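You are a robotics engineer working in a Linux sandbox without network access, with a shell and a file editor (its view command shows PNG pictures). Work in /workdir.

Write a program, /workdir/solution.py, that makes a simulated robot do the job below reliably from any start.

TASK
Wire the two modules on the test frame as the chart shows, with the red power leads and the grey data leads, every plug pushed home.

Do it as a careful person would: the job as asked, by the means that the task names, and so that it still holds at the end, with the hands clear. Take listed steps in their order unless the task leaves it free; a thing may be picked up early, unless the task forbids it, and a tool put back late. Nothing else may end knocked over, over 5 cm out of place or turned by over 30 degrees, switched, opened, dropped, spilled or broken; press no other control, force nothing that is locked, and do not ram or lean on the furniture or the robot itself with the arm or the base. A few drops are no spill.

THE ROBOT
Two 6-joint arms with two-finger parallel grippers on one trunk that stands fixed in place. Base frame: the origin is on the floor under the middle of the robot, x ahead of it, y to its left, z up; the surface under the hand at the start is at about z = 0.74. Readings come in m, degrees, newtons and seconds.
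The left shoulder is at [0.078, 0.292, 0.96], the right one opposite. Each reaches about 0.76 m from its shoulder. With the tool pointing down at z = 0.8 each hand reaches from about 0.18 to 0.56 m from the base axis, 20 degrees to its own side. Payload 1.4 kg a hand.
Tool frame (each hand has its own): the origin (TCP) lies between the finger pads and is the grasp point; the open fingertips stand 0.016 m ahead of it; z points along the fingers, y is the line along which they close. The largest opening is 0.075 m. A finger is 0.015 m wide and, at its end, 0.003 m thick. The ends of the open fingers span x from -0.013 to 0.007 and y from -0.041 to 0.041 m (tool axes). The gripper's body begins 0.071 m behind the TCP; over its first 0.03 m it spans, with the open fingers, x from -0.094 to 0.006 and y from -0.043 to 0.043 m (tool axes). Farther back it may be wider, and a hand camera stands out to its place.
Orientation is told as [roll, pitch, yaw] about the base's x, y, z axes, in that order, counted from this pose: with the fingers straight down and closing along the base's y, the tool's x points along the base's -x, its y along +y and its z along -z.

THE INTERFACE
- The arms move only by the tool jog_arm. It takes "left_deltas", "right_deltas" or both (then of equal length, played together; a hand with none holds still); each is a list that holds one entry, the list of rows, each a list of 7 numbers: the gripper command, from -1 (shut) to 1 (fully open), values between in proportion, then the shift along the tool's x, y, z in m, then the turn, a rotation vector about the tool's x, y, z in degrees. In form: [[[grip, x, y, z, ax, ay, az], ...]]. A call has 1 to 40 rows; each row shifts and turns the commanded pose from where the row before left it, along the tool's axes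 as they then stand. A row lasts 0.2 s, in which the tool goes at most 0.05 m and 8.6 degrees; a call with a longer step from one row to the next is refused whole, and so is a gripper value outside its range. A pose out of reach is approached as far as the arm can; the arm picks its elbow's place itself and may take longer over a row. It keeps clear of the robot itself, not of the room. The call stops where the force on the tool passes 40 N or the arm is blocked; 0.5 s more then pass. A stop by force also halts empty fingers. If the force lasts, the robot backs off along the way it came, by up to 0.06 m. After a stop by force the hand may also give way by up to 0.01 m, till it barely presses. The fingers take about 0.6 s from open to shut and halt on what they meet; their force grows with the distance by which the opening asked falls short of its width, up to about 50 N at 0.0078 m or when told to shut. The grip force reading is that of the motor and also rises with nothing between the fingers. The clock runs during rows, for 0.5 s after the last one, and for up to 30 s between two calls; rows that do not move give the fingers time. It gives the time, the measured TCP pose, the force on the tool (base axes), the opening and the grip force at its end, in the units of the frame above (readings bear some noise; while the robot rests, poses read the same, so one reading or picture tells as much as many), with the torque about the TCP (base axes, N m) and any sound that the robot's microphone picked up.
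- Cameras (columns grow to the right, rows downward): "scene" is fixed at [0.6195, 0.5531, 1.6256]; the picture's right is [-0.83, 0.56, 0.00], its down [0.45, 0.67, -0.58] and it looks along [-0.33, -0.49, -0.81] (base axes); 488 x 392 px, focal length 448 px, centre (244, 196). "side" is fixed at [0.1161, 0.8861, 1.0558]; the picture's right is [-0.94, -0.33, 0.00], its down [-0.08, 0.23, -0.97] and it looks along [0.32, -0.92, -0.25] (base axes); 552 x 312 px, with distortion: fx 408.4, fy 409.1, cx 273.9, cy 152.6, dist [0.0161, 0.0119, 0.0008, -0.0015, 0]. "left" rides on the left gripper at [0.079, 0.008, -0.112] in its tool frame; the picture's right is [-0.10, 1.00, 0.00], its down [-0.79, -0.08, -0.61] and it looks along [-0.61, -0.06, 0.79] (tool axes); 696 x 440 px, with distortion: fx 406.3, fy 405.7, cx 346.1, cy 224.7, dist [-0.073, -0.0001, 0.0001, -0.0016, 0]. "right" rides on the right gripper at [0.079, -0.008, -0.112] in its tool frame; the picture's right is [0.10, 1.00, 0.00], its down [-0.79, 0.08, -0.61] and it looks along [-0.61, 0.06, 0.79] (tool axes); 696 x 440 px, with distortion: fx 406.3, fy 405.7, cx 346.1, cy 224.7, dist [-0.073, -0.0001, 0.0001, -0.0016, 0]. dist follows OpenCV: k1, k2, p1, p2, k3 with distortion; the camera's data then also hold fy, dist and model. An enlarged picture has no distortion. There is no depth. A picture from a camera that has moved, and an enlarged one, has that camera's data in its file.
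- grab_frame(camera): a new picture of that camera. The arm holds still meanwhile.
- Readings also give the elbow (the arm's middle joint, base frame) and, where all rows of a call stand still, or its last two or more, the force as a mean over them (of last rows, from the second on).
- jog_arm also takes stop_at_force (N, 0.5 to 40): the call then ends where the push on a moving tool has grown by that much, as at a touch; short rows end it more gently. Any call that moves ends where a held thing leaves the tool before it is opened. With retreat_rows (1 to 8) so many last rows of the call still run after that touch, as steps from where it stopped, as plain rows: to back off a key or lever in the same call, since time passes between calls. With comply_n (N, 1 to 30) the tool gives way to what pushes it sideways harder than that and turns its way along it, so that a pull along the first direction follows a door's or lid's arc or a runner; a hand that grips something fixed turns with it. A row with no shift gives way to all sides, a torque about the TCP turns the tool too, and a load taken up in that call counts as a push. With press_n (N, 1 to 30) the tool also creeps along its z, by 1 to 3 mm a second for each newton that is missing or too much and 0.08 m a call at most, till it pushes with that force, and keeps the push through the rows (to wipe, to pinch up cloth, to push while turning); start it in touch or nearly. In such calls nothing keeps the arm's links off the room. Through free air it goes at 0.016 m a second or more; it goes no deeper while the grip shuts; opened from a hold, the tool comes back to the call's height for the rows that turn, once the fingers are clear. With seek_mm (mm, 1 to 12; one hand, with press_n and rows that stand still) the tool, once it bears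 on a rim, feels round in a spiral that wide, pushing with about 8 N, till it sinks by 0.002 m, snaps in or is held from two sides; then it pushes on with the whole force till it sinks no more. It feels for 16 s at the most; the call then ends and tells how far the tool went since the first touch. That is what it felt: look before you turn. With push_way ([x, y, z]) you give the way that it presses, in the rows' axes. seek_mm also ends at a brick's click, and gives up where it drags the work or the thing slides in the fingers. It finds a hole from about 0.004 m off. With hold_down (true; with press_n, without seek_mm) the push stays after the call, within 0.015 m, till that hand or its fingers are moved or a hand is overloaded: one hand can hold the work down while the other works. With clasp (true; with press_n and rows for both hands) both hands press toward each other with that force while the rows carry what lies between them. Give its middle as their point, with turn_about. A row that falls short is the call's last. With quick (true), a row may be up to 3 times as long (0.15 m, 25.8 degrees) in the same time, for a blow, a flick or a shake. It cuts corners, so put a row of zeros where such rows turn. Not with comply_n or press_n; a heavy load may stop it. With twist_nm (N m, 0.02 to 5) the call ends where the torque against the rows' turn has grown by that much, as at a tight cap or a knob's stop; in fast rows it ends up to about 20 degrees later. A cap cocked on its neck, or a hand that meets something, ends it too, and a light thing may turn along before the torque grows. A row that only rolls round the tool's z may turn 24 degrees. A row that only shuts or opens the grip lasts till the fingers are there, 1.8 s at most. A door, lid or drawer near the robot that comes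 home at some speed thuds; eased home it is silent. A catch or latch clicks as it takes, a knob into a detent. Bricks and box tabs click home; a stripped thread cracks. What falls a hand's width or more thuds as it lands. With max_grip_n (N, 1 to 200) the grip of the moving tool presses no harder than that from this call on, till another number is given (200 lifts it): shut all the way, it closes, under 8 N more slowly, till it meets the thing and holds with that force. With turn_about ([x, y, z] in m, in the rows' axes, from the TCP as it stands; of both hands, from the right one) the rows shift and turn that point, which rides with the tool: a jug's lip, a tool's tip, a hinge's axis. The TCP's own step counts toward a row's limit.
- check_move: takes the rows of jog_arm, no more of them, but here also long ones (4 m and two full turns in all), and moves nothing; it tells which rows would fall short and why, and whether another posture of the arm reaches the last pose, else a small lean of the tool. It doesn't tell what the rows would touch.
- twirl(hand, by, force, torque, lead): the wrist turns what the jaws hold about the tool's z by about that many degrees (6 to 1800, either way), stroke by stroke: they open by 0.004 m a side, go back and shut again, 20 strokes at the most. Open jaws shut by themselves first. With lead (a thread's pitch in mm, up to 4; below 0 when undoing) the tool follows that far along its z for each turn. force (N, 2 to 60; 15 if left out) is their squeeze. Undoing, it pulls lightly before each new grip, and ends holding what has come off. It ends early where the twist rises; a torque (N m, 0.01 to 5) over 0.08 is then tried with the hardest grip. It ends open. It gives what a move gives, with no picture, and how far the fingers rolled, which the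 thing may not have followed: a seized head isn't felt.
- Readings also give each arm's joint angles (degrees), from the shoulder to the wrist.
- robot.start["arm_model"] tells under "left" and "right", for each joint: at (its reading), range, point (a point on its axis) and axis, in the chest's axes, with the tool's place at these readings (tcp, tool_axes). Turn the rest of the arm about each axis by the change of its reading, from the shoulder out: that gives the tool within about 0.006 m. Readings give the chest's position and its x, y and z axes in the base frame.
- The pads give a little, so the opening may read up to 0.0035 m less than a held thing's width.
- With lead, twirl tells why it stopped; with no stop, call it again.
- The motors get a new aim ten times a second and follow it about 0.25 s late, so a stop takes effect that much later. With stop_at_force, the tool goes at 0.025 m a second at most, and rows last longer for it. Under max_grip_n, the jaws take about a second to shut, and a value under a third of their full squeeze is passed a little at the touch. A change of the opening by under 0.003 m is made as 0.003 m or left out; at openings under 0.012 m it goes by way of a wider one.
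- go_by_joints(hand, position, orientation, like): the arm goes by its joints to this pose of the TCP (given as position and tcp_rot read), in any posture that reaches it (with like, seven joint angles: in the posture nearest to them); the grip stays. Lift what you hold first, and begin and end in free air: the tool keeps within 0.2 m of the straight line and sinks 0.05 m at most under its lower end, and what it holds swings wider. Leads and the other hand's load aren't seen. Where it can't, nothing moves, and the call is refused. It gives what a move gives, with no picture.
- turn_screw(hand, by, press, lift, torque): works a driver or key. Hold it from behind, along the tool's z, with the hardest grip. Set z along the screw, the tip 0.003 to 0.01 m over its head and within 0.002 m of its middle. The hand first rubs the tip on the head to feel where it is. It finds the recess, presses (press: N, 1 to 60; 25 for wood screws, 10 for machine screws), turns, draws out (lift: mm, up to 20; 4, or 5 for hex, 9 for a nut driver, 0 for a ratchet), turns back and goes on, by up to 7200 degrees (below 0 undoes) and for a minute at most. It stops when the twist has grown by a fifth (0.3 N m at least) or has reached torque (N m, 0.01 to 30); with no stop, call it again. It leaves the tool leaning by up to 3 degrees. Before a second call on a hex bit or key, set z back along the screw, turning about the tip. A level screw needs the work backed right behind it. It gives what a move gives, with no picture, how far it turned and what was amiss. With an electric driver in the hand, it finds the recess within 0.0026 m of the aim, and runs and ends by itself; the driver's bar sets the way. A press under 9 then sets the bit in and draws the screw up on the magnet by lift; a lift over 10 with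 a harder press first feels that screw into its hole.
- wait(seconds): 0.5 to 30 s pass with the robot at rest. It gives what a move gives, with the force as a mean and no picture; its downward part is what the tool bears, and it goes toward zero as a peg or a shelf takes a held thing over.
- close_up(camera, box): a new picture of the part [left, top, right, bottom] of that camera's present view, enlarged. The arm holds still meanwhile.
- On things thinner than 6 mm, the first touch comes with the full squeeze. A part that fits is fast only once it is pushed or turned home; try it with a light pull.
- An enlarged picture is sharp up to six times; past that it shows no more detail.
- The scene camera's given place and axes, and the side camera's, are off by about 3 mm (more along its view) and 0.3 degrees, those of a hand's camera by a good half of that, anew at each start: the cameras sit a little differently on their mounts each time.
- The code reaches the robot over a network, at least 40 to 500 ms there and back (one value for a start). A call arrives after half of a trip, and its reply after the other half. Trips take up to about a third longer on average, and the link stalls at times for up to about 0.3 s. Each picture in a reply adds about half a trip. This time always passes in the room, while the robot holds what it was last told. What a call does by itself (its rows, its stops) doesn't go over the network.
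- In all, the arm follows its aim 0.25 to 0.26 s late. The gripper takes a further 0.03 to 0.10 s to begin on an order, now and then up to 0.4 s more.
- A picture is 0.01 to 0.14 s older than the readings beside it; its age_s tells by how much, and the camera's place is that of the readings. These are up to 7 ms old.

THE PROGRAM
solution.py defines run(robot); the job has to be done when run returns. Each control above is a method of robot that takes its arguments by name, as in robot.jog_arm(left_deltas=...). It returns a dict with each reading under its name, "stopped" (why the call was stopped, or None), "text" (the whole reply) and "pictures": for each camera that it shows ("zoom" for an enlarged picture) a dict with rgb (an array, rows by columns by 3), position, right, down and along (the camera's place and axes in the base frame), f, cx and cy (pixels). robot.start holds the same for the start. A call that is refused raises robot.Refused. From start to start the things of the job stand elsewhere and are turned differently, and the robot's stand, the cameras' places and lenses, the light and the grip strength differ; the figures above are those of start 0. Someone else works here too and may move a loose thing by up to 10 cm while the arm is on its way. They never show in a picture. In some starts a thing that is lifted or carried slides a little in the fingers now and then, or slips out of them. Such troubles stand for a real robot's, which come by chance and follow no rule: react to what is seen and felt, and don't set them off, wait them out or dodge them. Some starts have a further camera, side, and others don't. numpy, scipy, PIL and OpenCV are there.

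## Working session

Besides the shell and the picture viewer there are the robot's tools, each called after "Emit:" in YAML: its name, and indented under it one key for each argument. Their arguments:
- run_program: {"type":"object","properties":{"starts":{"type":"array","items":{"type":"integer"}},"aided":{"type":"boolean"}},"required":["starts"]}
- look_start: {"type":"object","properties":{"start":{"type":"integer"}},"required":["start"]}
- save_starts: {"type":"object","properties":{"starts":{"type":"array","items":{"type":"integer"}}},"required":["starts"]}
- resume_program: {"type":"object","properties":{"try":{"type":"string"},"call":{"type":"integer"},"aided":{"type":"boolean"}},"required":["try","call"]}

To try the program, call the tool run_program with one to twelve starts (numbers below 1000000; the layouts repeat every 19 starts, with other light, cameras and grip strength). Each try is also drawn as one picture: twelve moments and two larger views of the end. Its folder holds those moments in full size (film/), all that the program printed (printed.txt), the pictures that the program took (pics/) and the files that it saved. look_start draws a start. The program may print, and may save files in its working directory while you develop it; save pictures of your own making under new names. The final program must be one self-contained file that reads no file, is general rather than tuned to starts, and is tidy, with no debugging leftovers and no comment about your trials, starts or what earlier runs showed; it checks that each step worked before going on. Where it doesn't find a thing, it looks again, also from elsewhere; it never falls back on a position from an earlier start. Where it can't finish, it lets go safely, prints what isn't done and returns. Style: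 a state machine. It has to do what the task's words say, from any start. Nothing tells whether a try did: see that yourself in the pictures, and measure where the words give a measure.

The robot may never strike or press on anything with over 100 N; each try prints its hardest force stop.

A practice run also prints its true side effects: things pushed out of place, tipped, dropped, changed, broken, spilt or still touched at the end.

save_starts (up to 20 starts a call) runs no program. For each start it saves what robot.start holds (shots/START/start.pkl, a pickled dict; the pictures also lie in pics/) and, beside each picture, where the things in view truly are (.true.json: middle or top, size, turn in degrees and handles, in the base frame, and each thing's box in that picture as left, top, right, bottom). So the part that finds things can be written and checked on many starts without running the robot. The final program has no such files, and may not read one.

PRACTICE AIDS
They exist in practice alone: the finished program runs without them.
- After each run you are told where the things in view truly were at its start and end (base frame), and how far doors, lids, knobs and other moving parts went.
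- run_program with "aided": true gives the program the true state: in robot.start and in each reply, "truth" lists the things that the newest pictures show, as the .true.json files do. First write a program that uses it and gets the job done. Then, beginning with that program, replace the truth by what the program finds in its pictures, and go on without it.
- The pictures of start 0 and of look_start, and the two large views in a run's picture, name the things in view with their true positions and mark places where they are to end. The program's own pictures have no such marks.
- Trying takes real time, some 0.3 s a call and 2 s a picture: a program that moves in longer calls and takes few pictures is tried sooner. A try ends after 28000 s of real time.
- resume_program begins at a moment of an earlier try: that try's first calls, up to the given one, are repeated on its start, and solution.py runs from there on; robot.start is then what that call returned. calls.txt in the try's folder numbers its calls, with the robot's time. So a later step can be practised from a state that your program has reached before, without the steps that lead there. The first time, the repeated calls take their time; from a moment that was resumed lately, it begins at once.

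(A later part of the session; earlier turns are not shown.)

Emit:
run_program:
  starts: [0,2,5,6,8,11,13,15,16,18]
  aided: true

```text
start 0: the program ran to its end; ended at 824 s after 550 calls; force stops 0; side effects: none; picture: runs/045_start0/film.png
truly, at the start (base frame, m): red power lead middle [0.411, 0.375, 0.743]; power plug middle [0.296, 0.388, 0.746], turned -86.0 degrees; power plug middle [0.299, 0.346, 0.746], turned -86.0 degrees; red power lead middle [0.39, 0.228, 0.743]; power plug middle [0.293, 0.249, 0.746], turned -116.0 degrees; power plug middle [0.274, 0.212, 0.746], turned -116.0 degrees; grey data lead middle [0.495, -0.204, 0.743]; data plug middle [0.387, -0.182, 0.746], turned -99.0 degrees; data plug middle [0.381, -0.223, 0.746], turned -99.0 degrees; grey data lead middle [0.336, -0.208, 0.744]; data plug middle [0.247, -0.153, 0.746], turned -64.0 degrees; data plug middle [0.266, -0.19, 0.746], turned -64.0 degrees; wiring chart middle [0.71, -0.032, 0.873], turned -102.0 degrees
truly, at the end (base frame, m): red power lead middle [0.458, 0.188, 0.871]; power plug middle [0.372, 0.163, 0.793], turned -90.0 degrees; power plug middle [0.472, 0.122, 0.789], turned -90.0 degrees; red power lead middle [0.461, -0.057, 0.799]; power plug middle [0.418, 0.033, 0.76], turned -122.0 degrees; power plug middle [0.472, -0.042, 0.789], turned -89.0 degrees; grey data lead middle [0.516, 0.037, 0.809]; data plug middle [0.473, -0.09, 0.79], turned -89.0 degrees; data plug middle [0.472, 0.17, 0.789], turned -91.0 degrees; grey data lead middle [0.479, -0.071, 0.82]; data plug middle [0.372, -0.081, 0.787], turned -89.0 degrees; data plug middle [0.472, 0.006, 0.789], turned -90.0 degrees
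All leads are plugged in.

start 2: the program ran to its end; ended at 751 s after 514 calls; force stops 1, the hardest at 42 N; side effects: none; picture: runs/045_start2/film.png
truly, at the start (base frame, m): red power lead middle [0.472, 0.27, 0.743]; power plug middle [0.37, 0.324, 0.746], turned -108.0 degrees; power plug middle [0.357, 0.284, 0.746], turned -108.0 degrees; red power lead middle [0.532, 0.179, 0.743]; power plug middle [0.43, 0.224, 0.746], turned -100.0 degrees; power plug middle [0.423, 0.183, 0.746], turned -100.0 degrees; grey data lead middle [0.357, -0.25, 0.743]; data plug middle [0.238, -0.247, 0.746], turned -65.0 degrees; data plug middle [0.256, -0.285, 0.746], turned -65.0 degrees; grey data lead middle [0.546, -0.347, 0.743]; data plug middle [0.435, -0.383, 0.746], turned -62.0 degrees; data plug middle [0.456, -0.42, 0.746], turned -62.0 degrees; relay middle [0.355, 0.445, 0.752], turned -89.0 degrees; wiring chart middle [0.701, -0.007, 0.873], turned -90.0 degrees
truly, at the end (base frame, m): red power lead middle [0.457, 0.084, 0.877]; power plug middle [0.372, 0.063, 0.793], turned -90.0 degrees; power plug middle [0.472, 0.022, 0.789], turned -89.0 degrees; red power lead middle [0.405, -0.074, 0.818]; power plug middle [0.372, -0.033, 0.793], turned -90.0 degrees; power plug middle [0.472, -0.142, 0.789], turned -90.0 degrees; grey data lead middle [0.476, -0.178, 0.829]; data plug middle [0.372, -0.181, 0.787], turned -89.0 degrees; data plug middle [0.473, -0.094, 0.79], turned -90.0 degrees; grey data lead middle [0.506, -0.061, 0.808]; data plug middle [0.472, -0.19, 0.789], turned -89.0 degrees; data plug middle [0.472, 0.07, 0.789], turned -91.0 degrees; relay middle [0.355, 0.445, 0.752], turned -89.0 degrees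; hub board middle [0.435, 0.525, 0.75], turned -87.0 degrees
All leads are plugged in.

start 5: the program ran to its end; ended at 764 s after 554 calls; force stops 2, the hardest at 45 N; side effects: none; picture: runs/045_start5/film.png
truly, at the start (base frame, m): red power lead middle [0.446, 0.267, 0.743]; power plug middle [0.36, 0.345, 0.746], turned -122.0 degrees; power plug middle [0.338, 0.309, 0.746], turned -122.0 degrees; red power lead middle [0.323, 0.195, 0.743]; power plug middle [0.209, 0.216, 0.746], turned -90.0 degrees; power plug middle [0.209, 0.174, 0.746], turned -90.0 degrees; grey data lead middle [0.325, -0.25, 0.743]; data plug middle [0.214, -0.214, 0.746], turned -98.0 degrees; data plug middle [0.209, -0.256, 0.746], turned -98.0 degrees; grey data lead middle [0.311, -0.401, 0.743]; data plug middle [0.211, -0.343, 0.746], turned -109.0 degrees; data plug middle [0.197, -0.383, 0.746], turned -109.0 degrees; wiring chart middle [0.684, 0.106, 0.873], turned -80.0 degrees; relay middle [0.305, 0.495, 0.752], turned -89.0 degrees
truly, at the end (base frame, m): red power lead middle [0.404, 0.129, 0.883]; power plug middle [0.322, 0.113, 0.793], turned -90.0 degrees; power plug middle [0.422, 0.072, 0.789], turned -90.0 degrees; red power lead middle [0.355, -0.028, 0.812]; power plug middle [0.322, 0.017, 0.793], turned -90.0 degrees; power plug middle [0.422, -0.092, 0.789], turned -90.0 degrees; grey data lead middle [0.457, -0.009, 0.805]; data plug middle [0.423, -0.14, 0.789], turned -90.0 degrees; data plug middle [0.423, 0.12, 0.789], turned -91.0 degrees; grey data lead middle [0.407, -0.05, 0.81]; data plug middle [0.322, -0.131, 0.787], turned -90.0 degrees; data plug middle [0.422, -0.044, 0.789], turned -90.0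 degrees; relay middle [0.305, 0.495, 0.752], turned -89.0 degrees; hub board middle [0.385, 0.575, 0.75], turned -87.0 degrees; power supply middle [0.475, 0.575, 0.755], turned -87.0 degrees
All leads are plugged in.

start 6: the program ran to its end; ended at 975 s after 567 calls; force stops 3, the hardest at 48 N; side effects: none; picture: runs/045_start6/film.png
truly, at the start (base frame, m): red power lead middle [0.566, 0.333, 0.743]; power plug middle [0.453, 0.308, 0.746], turned -67.0 degrees; power plug middle [0.469, 0.27, 0.746], turned -67.0 degrees; red power lead middle [0.419, 0.172, 0.743]; power plug middle [0.304, 0.185, 0.746], turned -86.0 degrees; power plug middle [0.307, 0.143, 0.746], turned -86.0 degrees; grey data lead middle [0.603, -0.3, 0.743]; data plug middle [0.493, -0.262, 0.746], turned -99.0 degrees; data plug middle [0.487, -0.304, 0.746], turned -99.0 degrees; grey data lead middle [0.54, -0.37, 0.743]; data plug middle [0.424, -0.37, 0.746], turned -80.0 degrees; data plug middle [0.431, -0.411, 0.746], turned -80.0 degrees
truly, at the end (base frame, m): red power lead middle [0.505, 0.079, 0.883]; power plug middle [0.422, 0.063, 0.793], turned -90.0 degrees; power plug middle [0.522, 0.022, 0.789], turned -90.0 degrees; red power lead middle [0.45, -0.075, 0.816]; power plug middle [0.422, -0.033, 0.793], turned -90.0 degrees; power plug middle [0.523, -0.142, 0.789], turned -91.0 degrees; grey data lead middle [0.557, -0.06, 0.806]; data plug middle [0.522, -0.19, 0.789], turned -89.0 degrees; data plug middle [0.522, 0.07, 0.789], turned -91.0 degrees; grey data lead middle [0.513, -0.1, 0.81]; data plug middle [0.422, -0.181, 0.787], turned -89.0 degrees; data plug middle [0.523, -0.094, 0.789], turned -90.0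 degrees; fuse middle [0.325, 0.495, 0.752], turned -87.0 degrees; relay middle [0.405, 0.445, 0.752], turned -89.0 degrees; fuse middle [0.325, 0.55, 0.752], turned -91.0 degrees; receiver card middle [0.405, 0.52, 0.749], turned -94.0 degrees
All leads are plugged in.

start 8: the program ran to its end; ended at 1068 s after 621 calls; force stops 3, the hardest at 57 N; side effects: tw grey1 b is still touched; tw grey1 is still touched; picture: runs/045_start8/film.png
truly, at the start (base frame, m): red power lead middle [0.364, 0.458, 0.743]; power plug middle [0.257, 0.413, 0.746], turned -57.0 degrees; power plug middle [0.281, 0.378, 0.746], turned -57.0 degrees; red power lead middle [0.308, 0.26, 0.743]; power plug middle [0.192, 0.256, 0.746], turned -78.0 degrees; power plug middle [0.201, 0.215, 0.746], turned -78.0 degrees; grey data lead middle [0.306, -0.192, 0.743]; data plug middle [0.189, -0.187, 0.746], turned -106.0 degrees; grey data lead middle [0.423, -0.313, 0.743]; data plug middle [0.329, -0.244, 0.746], turned -116.0 degrees; data plug middle [0.311, -0.282, 0.746], turned -116.0 degrees; wiring chart middle [0.673, 0.108, 0.873], turned -98.0 degrees; relay middle [0.305, 0.545, 0.752], turned -89.0 degrees
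truly, at the end (base frame, m): red power lead middle [0.41, 0.186, 0.873]; power plug middle [0.322, 0.163, 0.793], turned -90.0 degrees; power plug middle [0.422, 0.122, 0.789], turned -90.0 degrees; red power lead middle [0.348, -0.033, 0.845]; power plug middle [0.323, 0.068, 0.795], turned -90.0 degrees; power plug middle [0.423, -0.041, 0.79], turned -90.0 degrees; grey data lead middle [0.308, -0.194, 0.743]; data plug middle [0.201, -0.146, 0.746], turned -106.0 degrees; data plug middle [0.193, -0.188, 0.746], turned -109.0 degrees; grey data lead middle [0.399, -0.047, 0.872]; data plug middle [0.322, -0.081, 0.787], turned -90.0 degrees; data plug middle [0.361, -0.098, 0.815], turned -89.0 degrees; relay middle [0.305, 0.545, 0.752], turned -89.0 degrees; fuse middle [0.225, 0.595, 0.752], turned -87.0 degrees; wiring chart middle [0.673, 0.108, 0.873], turned -98.0 degrees; hub board middle [0.385, 0.625, 0.75], turned -87.0 degrees
Setback: found only 2 of 4 loose data plugs
Setback: found only 3 of 4 loose data plugs
Setback: found only 3 of 4 loose data plugs
Setback: stopped in row 6 (right hand): the force on the tool passed its limit at 57 N (the readings are from after the stop); the commanded pose is now the measured one

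start 11: the program ran to its end; ended at 858 s after 621 calls; force stops 3, the hardest at 46 N; side effects: tw grey1 b is still touched; tw grey1 is still touched; picture: runs/045_start11/film.png
truly, at the start (base frame, m): red power lead middle [0.379, 0.304, 0.743]; power plug middle [0.299, 0.387, 0.746], turned -126.0 degrees; power plug middle [0.274, 0.353, 0.746], turned -126.0 degrees; red power lead middle [0.37, 0.237, 0.747]; power plug middle [0.275, 0.292, 0.746], turned -119.0 degrees; power plug middle [0.254, 0.256, 0.746], turned -119.0 degrees; grey data lead middle [0.479, -0.168, 0.745]; data plug middle [0.363, -0.165, 0.746], turned -77.0 degrees; data plug middle [0.372, -0.206, 0.746], turned -77.0 degrees; grey data lead middle [0.449, -0.222, 0.743]; data plug middle [0.346, -0.274, 0.746], turned -53.0 degrees; data plug middle [0.371, -0.308, 0.746], turned -53.0 degrees
truly, at the end (base frame, m): red power lead middle [0.416, 0.131, 0.896]; power plug middle [0.472, 0.122, 0.789], turned -89.0 degrees; power plug middle [0.372, 0.163, 0.793], turned -90.0 degrees; red power lead middle [0.402, 0.022, 0.821]; power plug middle [0.372, 0.067, 0.793], turned -90.0 degrees; power plug middle [0.472, -0.042, 0.789], turned -91.0 degrees; grey data lead middle [0.507, 0.037, 0.798]; data plug middle [0.473, -0.09, 0.789], turned -90.0 degrees; data plug middle [0.473, 0.17, 0.789], turned -90.0 degrees; grey data lead middle [0.462, -0.002, 0.823]; data plug middle [0.372, -0.081, 0.787], turned -89.0 degrees; data plug middle [0.471, 0.008, 0.815], turned -91.0 degrees; wiring chart middle [0.731, 0.155, 0.873], turned -89.0 degrees; relay middle [0.355, 0.545, 0.752], turned -89.0 degrees; fuse middle [0.275, 0.595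, 0.752], turned -87.0 degrees; fuse middle [0.275, 0.65, 0.752], turned -91.0 degrees
Setback: stopped in row 6 (left hand): the held thing left the tool; the commanded pose is now the measured one
Setback: the plug isn't where it was seen

start 13: the program ran to its end; ended at 927 s after 621 calls; force stops 4, the hardest at 49 N; side effects: tw grey1 b is still touched; tw red1 is still touched; picture: runs/045_start13/film.png
truly, at the start (base frame, m): red power lead middle [0.51, 0.302, 0.743]; power plug middle [0.431, 0.388, 0.746], turned -127.0 degrees; power plug middle [0.406, 0.354, 0.746], turned -127.0 degrees; red power lead middle [0.404, 0.216, 0.743]; power plug middle [0.288, 0.221, 0.746], turned -82.0 degrees; power plug middle [0.294, 0.18, 0.746], turned -82.0 degrees; grey data lead middle [0.61, -0.258, 0.746]; data plug middle [0.502, -0.219, 0.747], turned -96.0 degrees; data plug middle [0.492, -0.266, 0.747], turned -99.0 degrees; grey data lead middle [0.59, -0.276, 0.744]; data plug middle [0.48, -0.316, 0.746], turned -58.0 degrees; data plug middle [0.503, -0.351, 0.746], turned -61.0 degrees; relay middle [0.405, 0.495, 0.752], turned -89.0 degrees
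truly, at the end (base frame, m): red power lead middle [0.505, 0.131, 0.881]; power plug middle [0.422, 0.113, 0.793], turned -90.0 degrees; power plug middle [0.522, 0.072, 0.789], turned -90.0 degrees; red power lead middle [0.469, -0.014, 0.818]; power plug middle [0.423, 0.017, 0.793], turned -90.0 degrees; power plug middle [0.523, -0.092, 0.79], turned -90.0 degrees; grey data lead middle [0.533, -0.034, 0.81]; data plug middle [0.522, -0.139, 0.789], turned -91.0 degrees; data plug middle [0.522, 0.12, 0.789], turned -91.0 degrees; grey data lead middle [0.491, -0.092, 0.807]; data plug middle [0.422, -0.13, 0.789], turned 91.0 degrees; data plug middle [0.517, -0.044, 0.797], turned 90.0 degrees; wiring chart middle [0.777, 0.095, 0.873], turned -78.0 degrees; fuse middle [0.325, 0.545, 0.752], turned -87.0 degrees; relay middle [0.405, 0.495, 0.752], turned -89.0 degrees; fuse middle [0.325, 0.6, 0.752], turned -91.0 degrees

start 15: the program ran to its end; ended at 890 s after 607 calls; force stops 4, the hardest at 46 N; side effects: none; picture: runs/045_start15/film.png
truly, at the start (base frame, m): red power lead middle [0.381, 0.318, 0.743]; power plug middle [0.298, 0.273, 0.746], turned -82.0 degrees; power plug middle [0.303, 0.231, 0.746], turned -82.0 degrees; red power lead middle [0.497, 0.245, 0.743]; power plug middle [0.397, 0.297, 0.746], turned -115.0 degrees; power plug middle [0.38, 0.259, 0.746], turned -115.0 degrees; grey data lead middle [0.398, -0.142, 0.744]; data plug middle [0.292, -0.103, 0.746], turned -60.0 degrees; data plug middle [0.313, -0.14, 0.746], turned -60.0 degrees; grey data lead middle [0.515, -0.253, 0.743]; data plug middle [0.4, -0.268, 0.746], turned -72.0 degrees; data plug middle [0.413, -0.308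, 0.746], turned -72.0 degrees; relay middle [0.405, 0.545, 0.752], turned -89.0 degrees; fuse middle [0.325, 0.595, 0.752], turned -87.0 degrees; receiver card middle [0.405, 0.62, 0.749], turned -94.0 degrees; hub board middle [0.485, 0.625, 0.75], turned -87.0 degrees
truly, at the end (base frame, m): red power lead middle [0.492, 0.211, 0.818]; power plug middle [0.422, 0.163, 0.793], turned -91.0 degrees; power plug middle [0.522, 0.122, 0.789], turned -89.0 degrees; red power lead middle [0.451, 0.018, 0.819]; power plug middle [0.422, 0.066, 0.793], turned -90.0 degrees; power plug middle [0.522, -0.042, 0.789], turned -91.0 degrees; grey data lead middle [0.509, 0.019, 0.803]; data plug middle [0.522, 0.17, 0.789], turned -91.0 degrees; data plug middle [0.522, -0.09, 0.789], turned -91.0 degrees; grey data lead middle [0.509, -0.001, 0.814]; data plug middle [0.422, -0.081, 0.787], turned -89.0 degrees; data plug middle [0.522, 0.006, 0.789], turned -90.0 degrees; fuse middle [0.325, 0.595, 0.752], turned -87.0 degrees; relay middle [0.405, 0.545, 0.752], turned -89.0 degrees; fuse middle [0.325, 0.65, 0.752], turned -91.0 degrees; receiver card middle [0.405, 0.62, 0.749], turned -94.0 degrees
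All leads are plugged in.

start 16: the program ran to its end; ended at 685 s after 481 calls; force stops 0; side effects: none; picture: runs/045_start16/film.png
truly, at the start (base frame, m): red power lead middle [0.36, 0.154, 0.743]; power plug middle [0.262, 0.217, 0.746], turned -113.0 degrees; power plug middle [0.246, 0.178, 0.746], turned -113.0 degrees; red power lead middle [0.341, 0.09, 0.745]; power plug middle [0.24, 0.049, 0.746], turned -69.0 degrees; power plug middle [0.255, 0.01, 0.746], turned -69.0 degrees; grey data lead middle [0.383, -0.34, 0.743]; data plug middle [0.271, -0.31, 0.746], turned -95.0 degrees; data plug middle [0.268, -0.352, 0.746], turned -95.0 degrees; grey data lead middle [0.431, -0.473, 0.743]; data plug middle [0.317, -0.452, 0.746], turned -90.0 degrees; data plug middle [0.317, -0.494, 0.746], turned -90.0 degrees; relay middle [0.355, 0.395, 0.752], turned -89.0 degrees; wiring chart middle [0.695, 0.027, 0.873], turned -83.0 degrees
truly, at the end (base frame, m): red power lead middle [0.456, 0.033, 0.878]; power plug middle [0.372, 0.013, 0.793], turned -91.0 degrees; power plug middle [0.472, -0.028, 0.789], turned -90.0 degrees; red power lead middle [0.419, 0.038, 0.773]; power plug middle [0.297, 0.058, 0.749], turned -100.0 degrees; power plug middle [0.372, -0.035, 0.793], turned -90.0 degrees; grey data lead middle [0.509, -0.109, 0.809]; data plug middle [0.472, -0.24, 0.789], turned -89.0 degrees; data plug middle [0.472, 0.019, 0.789], turned -91.0 degrees; grey data lead middle [0.46, -0.149, 0.811]; data plug middle [0.372, -0.231, 0.787], turned -90.0 degrees; data plug middle [0.472, -0.144, 0.789], turned -90.0 degrees; relay middle [0.355, 0.395, 0.752], turned -89.0 degrees; hub board middle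 [0.435, 0.475, 0.75], turned -87.0 degrees
Setback: the plug isn't where it was seen
Setback: the plug isn't where it was seen
Setback: the plug isn't where it was seen
All leads are plugged in.

start 18: the program ran to its end; ended at 875 s after 621 calls; force stops 3, the hardest at 45 N; side effects: tw grey1 b is still touched; tw grey1 is still touched; picture: runs/045_start18/film.png
truly, at the start (base frame, m): red power lead middle [0.518, 0.297, 0.743]; power plug middle [0.414, 0.347, 0.746], turned -105.0 degrees; power plug middle [0.403, 0.307, 0.746], turned -105.0 degrees; red power lead middle [0.424, 0.128, 0.744]; power plug middle [0.318, 0.109, 0.746], turned -84.0 degrees; power plug middle [0.322, 0.067, 0.746], turned -84.0 degrees; grey data lead middle [0.439, -0.258, 0.743]; data plug middle [0.325, -0.228, 0.746], turned -89.0 degrees; data plug middle [0.326, -0.27, 0.746], turned -89.0 degrees; grey data lead middle [0.512, -0.433, 0.743]; data plug middle [0.397, -0.413, 0.746], turned -89.0 degrees; data plug middle [0.398, -0.455, 0.746], turned -89.0 degrees; relay middle [0.405, 0.445, 0.752], turned -89.0 degrees
truly, at the end (base frame, m): red power lead middle [0.506, 0.083, 0.878]; power plug middle [0.422, 0.063, 0.793], turned -91.0 degrees; power plug middle [0.522, 0.022, 0.789], turned -91.0 degrees; red power lead middle [0.472, -0.127, 0.805]; power plug middle [0.423, -0.034, 0.794], turned -90.0 degrees; power plug middle [0.522, -0.142, 0.789], turned -90.0 degrees; grey data lead middle [0.559, -0.061, 0.806]; data plug middle [0.523, -0.19, 0.789], turned -90.0 degrees; data plug middle [0.522, 0.07, 0.789], turned -91.0 degrees; grey data lead middle [0.495, -0.137, 0.805]; data plug middle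 [0.422, -0.181, 0.787], turned -90.0 degrees; data plug middle [0.457, -0.195, 0.78], turned -90.0 degrees; fuse middle [0.325, 0.495, 0.752], turned -87.0 degrees; relay middle [0.405, 0.445, 0.752], turned -89.0 degrees; fuse middle [0.325, 0.55, 0.752], turned -91.0 degrees; receiver card middle [0.405, 0.52, 0.749], turned -94.0 degrees
Setback: the plug doesn't go in
```

```bash
cd /workdir; w/s 045 | cut -c1-420
```

```text
== 045_start0 
32 S d(17,-223,h-9,t1,r0)q0l25 H67(7,16) pv52 pr69 H18(-6,17) p30* OK:green OUT 
90 S d(11,-265,h-8,t1,r-0)q0l30 H66(4,15) pv109 pr126 H20(-5,17) p30* OK:X 
144 U <pop> pr151 H22(-6,13) p30* OK:blue IN 
166 S p(-97,172,h-26,t2,r0)q0l10 H86(9,13) pv186 pr206 H25(-8,25) p30* OK:B 
221 S p(-39,197,h-40,t-1,r0)q9l99 slide233 p(-62,186,h-26,t-0,r1)q9l99 slide242 p(-78,170,h-14,t4,r8)q0l0 H99(11,11) pv259 pr280 H6(-3,21) p30* OK:C 
295 U <pop> pr302 <pop> H27(-5,11) p30* OK:green 5 V 
320 S p(-73,308,h4,t2,r0)q0l35 H64(3,22) pv339 pr355 H17(-6,24) p30* OK:blue 5 V 
376 S p(39,232,h-26,t-3,r18)q0l10 H74(7,17) pv389 pr407 H11(-5,23) p30* OK:A 
422 S d(-124,-193,h26,t2,r-0)q0l20 H78(7,15) pv441 pr459 H30(-9,19) p30* OK:Y 
474 S d(-63,-213,h49,t2,r0)q0l5 H87(12,12) pv487 pr507 H21(-1,18) p30 p30 p30* OK:green IN finish548 END549 
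== 045_start11 
32 S d(-7,-205,h13,t1,r-0)q0l15 H79(8,13) pv48 pr67 H11(-4,17) p30* OK:green OUT 
88 S d(23,-233,h12,t4,r0)q0l20 H70(7,17) pv103 pr120 H24(-8,19) p30 p38 pr136 H23(-9,21) p30 p38 pr152 H20(-7,19) p30 p38 p30* OK:X 
188 U <pop> pr195 H21(-6,15) p30* OK:blue IN 
216 S p(-117,216,h-29,t-3,r0)q0l10 H84(7,15) pv234 pr253 H14(-5,22) p30* OK:B 
271 S p(-50,222,h-34,t-1,r0)q0l5 H85(10,13) pv290 pr310 H5(-2,19) p30* OK:C 
328 U <pop> pr335 H20(-4,8) p30 pr352 H19(-3,8) p30 pr372 H21(-7,14) p30* OK:green 5 V 
387 S p(-97,314,h-36,t-3,r0)q0l30 H60(5,20) pv404 <thud> !!405:stopped in row 6 (left hand): the held thing left the tool; the comman!! 
408 S p(-72,348,h-36,t-3,r0)q0l30 H54(4,17) pv424 pr440 H20(-5,19) p30* OK:blue 5 V 
458 S p(42,183,h-18,t4,r90)q9l99 slide464 !!474:the plug isn't where it was seen!! 
478 S p(41,186,h-19,t5,r95)q3l-15 H109(13,7) pv491 pr515 H12(-8,17) p30* OK:A 
530 S d(-25,-314,h37,t2,r0)q0l35 H64(4,16) pv545 pr562 H15(-5,18) p30* OK:Y 
583 S d(21,-299,h56,t2,r0)q0l25 H64(3,14) pv596 pr613 H19(-5,18) LIMIT END621 
== 045_start13 
32 S d(82,-208,h-6,t2,r0)q0l5 H88(9,11) pv48 pr68 H16(-5,17) p30* OK:green OUT 
83 S d(22,-257,h18,t2,r-0)q0l15 H78(9,14) pv98 pr117 H15(-6,19) p30* OK:X 
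135 U <pop> pr142 H19(-3,14) p30 p30* OK:blue IN 
167 S p(-128,189,h8,t-3,r0)q0l10 H79(8,14) pv188 pr207 H9(-4,22) p30* OK:B 
225 S p(-36,200,h-22,t10,r179)q2l5 H87(8,12) pv240 pr260 H7(-3,19) p30* OK:C 
278 U <pop> pr285 H18(-4,9) p30 pr305 H21(-6,12) p30* OK:green 5 V 
323 S p(-16,364,h-37,t-2,r0)q0l30 H58(3,18) pv338 pr353 H14(-5,22) p30* OK:blue 5 V 
374 S p(78,255,h-42,t0,r0)q0l5 H83(8,14) pv393 pr413 H10(-5,22) p30* OK:A 
431 S d(-2,-281,h31,t6,r0)q9l99 slide439 d(11,-268,h23,t2,r-2)q0l20 H79(8,13) pv455 pr474 H14(-6,19) p30 p38 p30* OK:Y 
507 S d(65,-295,h86,t5,r-0)q0l35 H102(-8,19) pv520 pr536 H47(-14,18) pv543 pr556 H41(-14,15) p30 p38 p30 p38 p30 p38 p30 LIMIT END621 
== 045_start15 
35 S d(-107,-180,h28,t2,r0)q0l15 H76(7,17) pv56 pr74 H27(-8,19) p30* OK:green OUT 
92 S d(-12,-184,h48,t6,r-180)q9l99 slide100 d(-2,-204,h55,t5,r0)q0l0 H93(11,11) pv116 pr137 H16(-6,19) p30 p38 p30 p38 p30 p38 p30* OK:X 
194 U <pop> pr201 H20(-5,12) p30* OK:blue IN 
216 S p(-42,219,h-26,t-3,r0)q0l5 H85(8,13) pv235 pr255 H11(-5,21) p30* OK:B 
270 S p(-25,258,h-26,t-2,r0)q0l15 H70(6,16) pv287 pr304 H7(-3,19) p30 p30* OK:C 
335 U <pop> pr342 H29(-4,11) p30 p30 p30 p30* OK:green 5 V 
393 S p(-118,191,h7,t-3,r0)q0l10 H80(9,15) pv410 pr429 H18(-6,24) p30 p38* OK:blue 5 V 
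452 S p(6,183,h-27,t-1,r0)q9l99 slide458 p(22,199,h-33,t-3,r0)q0l-10 H100(10,10) pv474 pr495 H11(-5,22) p30* OK:A 
510 S d(-20,-308,h16,t2,r-0)q0l30 H67(6,18) pv525 pr542 H14(-6,19) p30* OK:Y 
563 S d(12,-297,h52,t7,r1)q0l30 H56(7,16) pv576 pr590 H26(1,20) p30* OK:green IN finish605 END606 
== 045_start16 
32 S d(-99,-199,h-5,t2,r-0)q0l20 H72(8,15) pv53 pr71 H18(-6,16) p30* OK:green OUT 
86 S d(26,-210,h1,t6,r0)q0l25 H77(9,15) pv101 pr120 H24(-6,19) p30* OK:blue IN 
141 S p(-117,119,h21,t-3,r-0)q0l5 H82(9,11) pv164 pr184 H12(-4,20) p30* OK:B 
205 S p(-67,175,h-13,t-1,r10)q9l99 slide226 !!234:the plug isn't where it was seen!! 
238 S p(-74,173,h-10,t-1,r28)q9l99 slide248 !!256:the plug isn't where it was seen!! 
260 S p(-75,173,h-10,t-1,r28)q9l99 slide270 !!278:the plug isn't where it was seen!! SKIP 
282 S p(-126,289,h-22,t-3,r0)q0l30 H56(5,18) pv299 pr314 H21(-5,23) p30* OK:blue 5 V 
332 S p(40,225,h-23,t-3,r17)q0l10 H94(9,12) pv345 pr366 H9(-4,22) p30* OK:A 
381 S d(-54,-343,h-0,t1,r0)q0l35 H66(5,19) pv396 pr413 H21(-5,17) p30* OK:Y 
428 S d(-0,-306,h50,t2,r0)q0l25 H65(5,16) pv441 pr458 H21(-6,18) p30* OK:green IN finish479 END480 
== 045_start18 
35 S d(-95,-169,h2,t1,r-0)q0l5 H80(9,12) pv54 pr73 H13(-4,17) p30* OK:green OUT 
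94 S d(25,-190,h0,t3,r-0)q9l99 slide102 d(18,-218,h4,t2,r-0)q0l10 H80(8,13) pv118 pr137 H16(-6,18) p30* OK:X 
155 U <pop> pr162 H34(-4,15) p30* OK:blue IN 
180 S p(-99,127,h7,t-3,r0)q0l-5 H95(12,11) pv200 pr221 H19(-6,25) p30* OK:B 
242 S p(-65,179,h-18,t-1,r3)q9l99 slide250 p(-94,161,h2,t-1,r8)q0l0 H89(9,12) pv266 pr286 H8(-5,25) p30* OK:C 
304 U <pop> pr311 H2(-6,11) p30 pr330 H-7(3,9) p30 p38 pr352 H22(11,5) p30 p38 pr369 H29(12,7) p30 p38 pr386 !!386:the plug doesn't go in!! lay_down389 
393 S p(-108,-77,h-74,t-2,r150)q2l-5 H95(13,13) pv413 pr434 H27(-7,18) p30* OK:green 5 V 
449 S p(-19,368,h-14,t-3,r0)q0l25 H60(5,17) pv464 pr479 H20(-5,23) p30* OK:blue 5 V 
494 S p(66,259,h-39,t0,r1)q0l5 H79(9,14) pv507 pr526 H8(-4,23) p30* OK:A 
544 S d(-23,-355,h1,t3,r-0)q0l25 H65(6,15) pv559 pr576 H21(-7,19) p30 p38* OK:Y 
599 S d(21,-310,h59,t3,r0)q0l30 H66(4,15) pv612 LIMIT END621 
== 045_start2 
32 S d(65,-324,h28,t2,r0)q0l30 H65(5,16) pv50 pr67 H27(-8,18) p30* OK:green OUT 
88 S d(82,-337,h49,t1,r-0)q0l30 H68(7,17) pv106 pr121 H33(-4,22) p30 p30* OK:blue IN 
155 S p(51,243,h-10,t-3,r-0)q0l15 H70(7,16) pv172 pr189 H17(-4,20) p30* OK:B 
210 S p(45,268,h-66,t10,r0)q0l30 H66(6,16) pv225 pr242 H10(-4,20) p30* OK:C 
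260 U <pop> pr267 H22(-7,15) p30* OK:green 5 V 
282 S p(-15,345,h-18,t-3,r-0)q0l30 H55(5,17) pv297 pr313 H12(-4,20) p30* OK:blue 5 V 
334 S p(71,250,h-39,t2,r7)q0l15 H80(9,14) pv347 pr366 H10(-5,23) p30* OK:A 
387 S d(-133,-187,h25,t1,r0)q0l20 H76(9,14) pv404 pr423 H14(-5,17) p30* OK:Y 
441 S d(-55,-209,h25,t0,r0)q0l-10 H100(10,10) pv454 pr476 H14(-4,16) p30 p30 p38* OK:green IN finish512 END513 
== 045_start5 
32 S d(-108,-204,h-8,t5,r180)q2l35 H64(6,18) pv66 pr83 H15(-5,17) p30* OK:green OUT 
101 S d(24,-213,h1,t2,r0)q0l15 H74(7,16) pv121 pr137 H44(-4,21) pv144 pr156 H27(-5,21) p30* OK:blue IN 
174 S p(-112,184,h-0,t5,r-2)q0l15 H77(7,16) pv195 pr213 H19(-4,20) p30 p30* OK:B 
241 S p(-33,199,h-26,t11,r2)q0l10 H80(8,13) pv256 pr275 H7(-2,19) p30 p38* OK:C 
295 U <pop> pr302 H21(-4,8) p30 pr315 H22(-6,11) p30* OK:green 5 V 
333 S p(17,321,h-32,t-3,r-0)q0l30 H60(4,20) pv348 pr363 H15(-3,19) p30* OK:blue 5 V 
384 S p(81,258,h-43,t-1,r-0)q0l5 H82(8,14) pv402 pr422 H13(-5,23) p30* OK:A 
440 S d(-111,-333,h-19,t1,r-0)q0l35 H60(5,18) pv460 pr476 H15(-5,18) p30* OK:Y 
497 S d(-24,-286,h40,t2,r0)q0l25 H65(6,17) pv510 pr527 H24(-7,18) p30 p30* OK:green IN finish552 END553 
== 045_start6 
34 S d(73,-202,h-8,t1,r1)q0l5 H85(9,12) pv50 pr70 H13(-5,18) p30* OK:green OUT 
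91 S d(59,-237,h22,t2,r-0)q0l10 H86(8,11) pv106 pr126 H16(-6,17) p30 p38 p30 p38 p30* OK:X 
171 U <pop> pr178 H34(-8,13) p30* OK:blue IN 
193 S p(-114,203,h5,t2,r-0)q0l15 H71(7,16) pv214 pr231 H13(-5,23) p30* OK:B 
249 S p(-31,210,h-27,t10,r0)q0l15 H76(8,15) pv264 pr283 H5(-2,18) p30 p38* OK:C 
303 U <pop> pr310 H18(-3,8) p30 pr324 H19(-5,11) p30* OK:green 5 V 
345 S p(48,330,h23,t-3,r0)q0l10 H74(9,14) pv360 pr378 H15(-2,22) p30* OK:blue 5 V 
399 S p(81,250,h-41,t3,r0)q0l5 H79(9,13) pv419 pr438 H5(-3,20) p30* OK:A 
453 S d(3,-311,h11,t2,r-0)q0l25 H65(7,15) pv468 pr485 H11(-4,17) p30* OK:Y 
500 S d(24,-301,h58,t2,r0)q0l25 H65(5,16) pv513 pr530 H15(-5,18) p30 p30 p30* OK:green IN finish565 END566 
== 045_start8 
32 S !!90:found only 2 of 4 loose data plugs!! 
93 S !!152:found only 3 of 4 loose data plugs!! 
155 S !!213:found only 3 of 4 loose data plugs!! SKIP 
216 S p(-121,175,h13,t1,r-0)q0l10 H80(9,14) pv251 pr270 H14(-6,22) p30* OK:B 
288 S p(-30,193,h-27,t15,r0)q0l0 H95(10,10) pv303 pr324 H-4(-0,13) p30 p38 pr346 H62(6,5) pv353 pr370 H8(-1,8) p30 pr386 H8(-2,9) p30* OK:C 
407 U <pop> pr414 H18(-2,10) p30 p30 p30* OK:green 5 V 
452 S !!453:stopped in row 6 (right hand): the force on the tool passed its limit !! 
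457 S p(-42,337,h33,t-3,r-0)q0l20 H71(7,18) pv472 pr489 H9(-5,22) p30* OK:blue 5 V 
510 S p(56,233,h-31,t-2,r10)q0l15 H70(7,15) pv523 pr540 H11(-4,21) p30* OK:A 
558 S d(8,-283,h-26,t-2,r-0)q0l30 H58(4,19) pv573 pr588 H20(-6,18) p30* OK:Y 
606 S d(-1,-285,h46,t7,r1)q0l35 H54(4,18) pv619 LIMIT END621 
```

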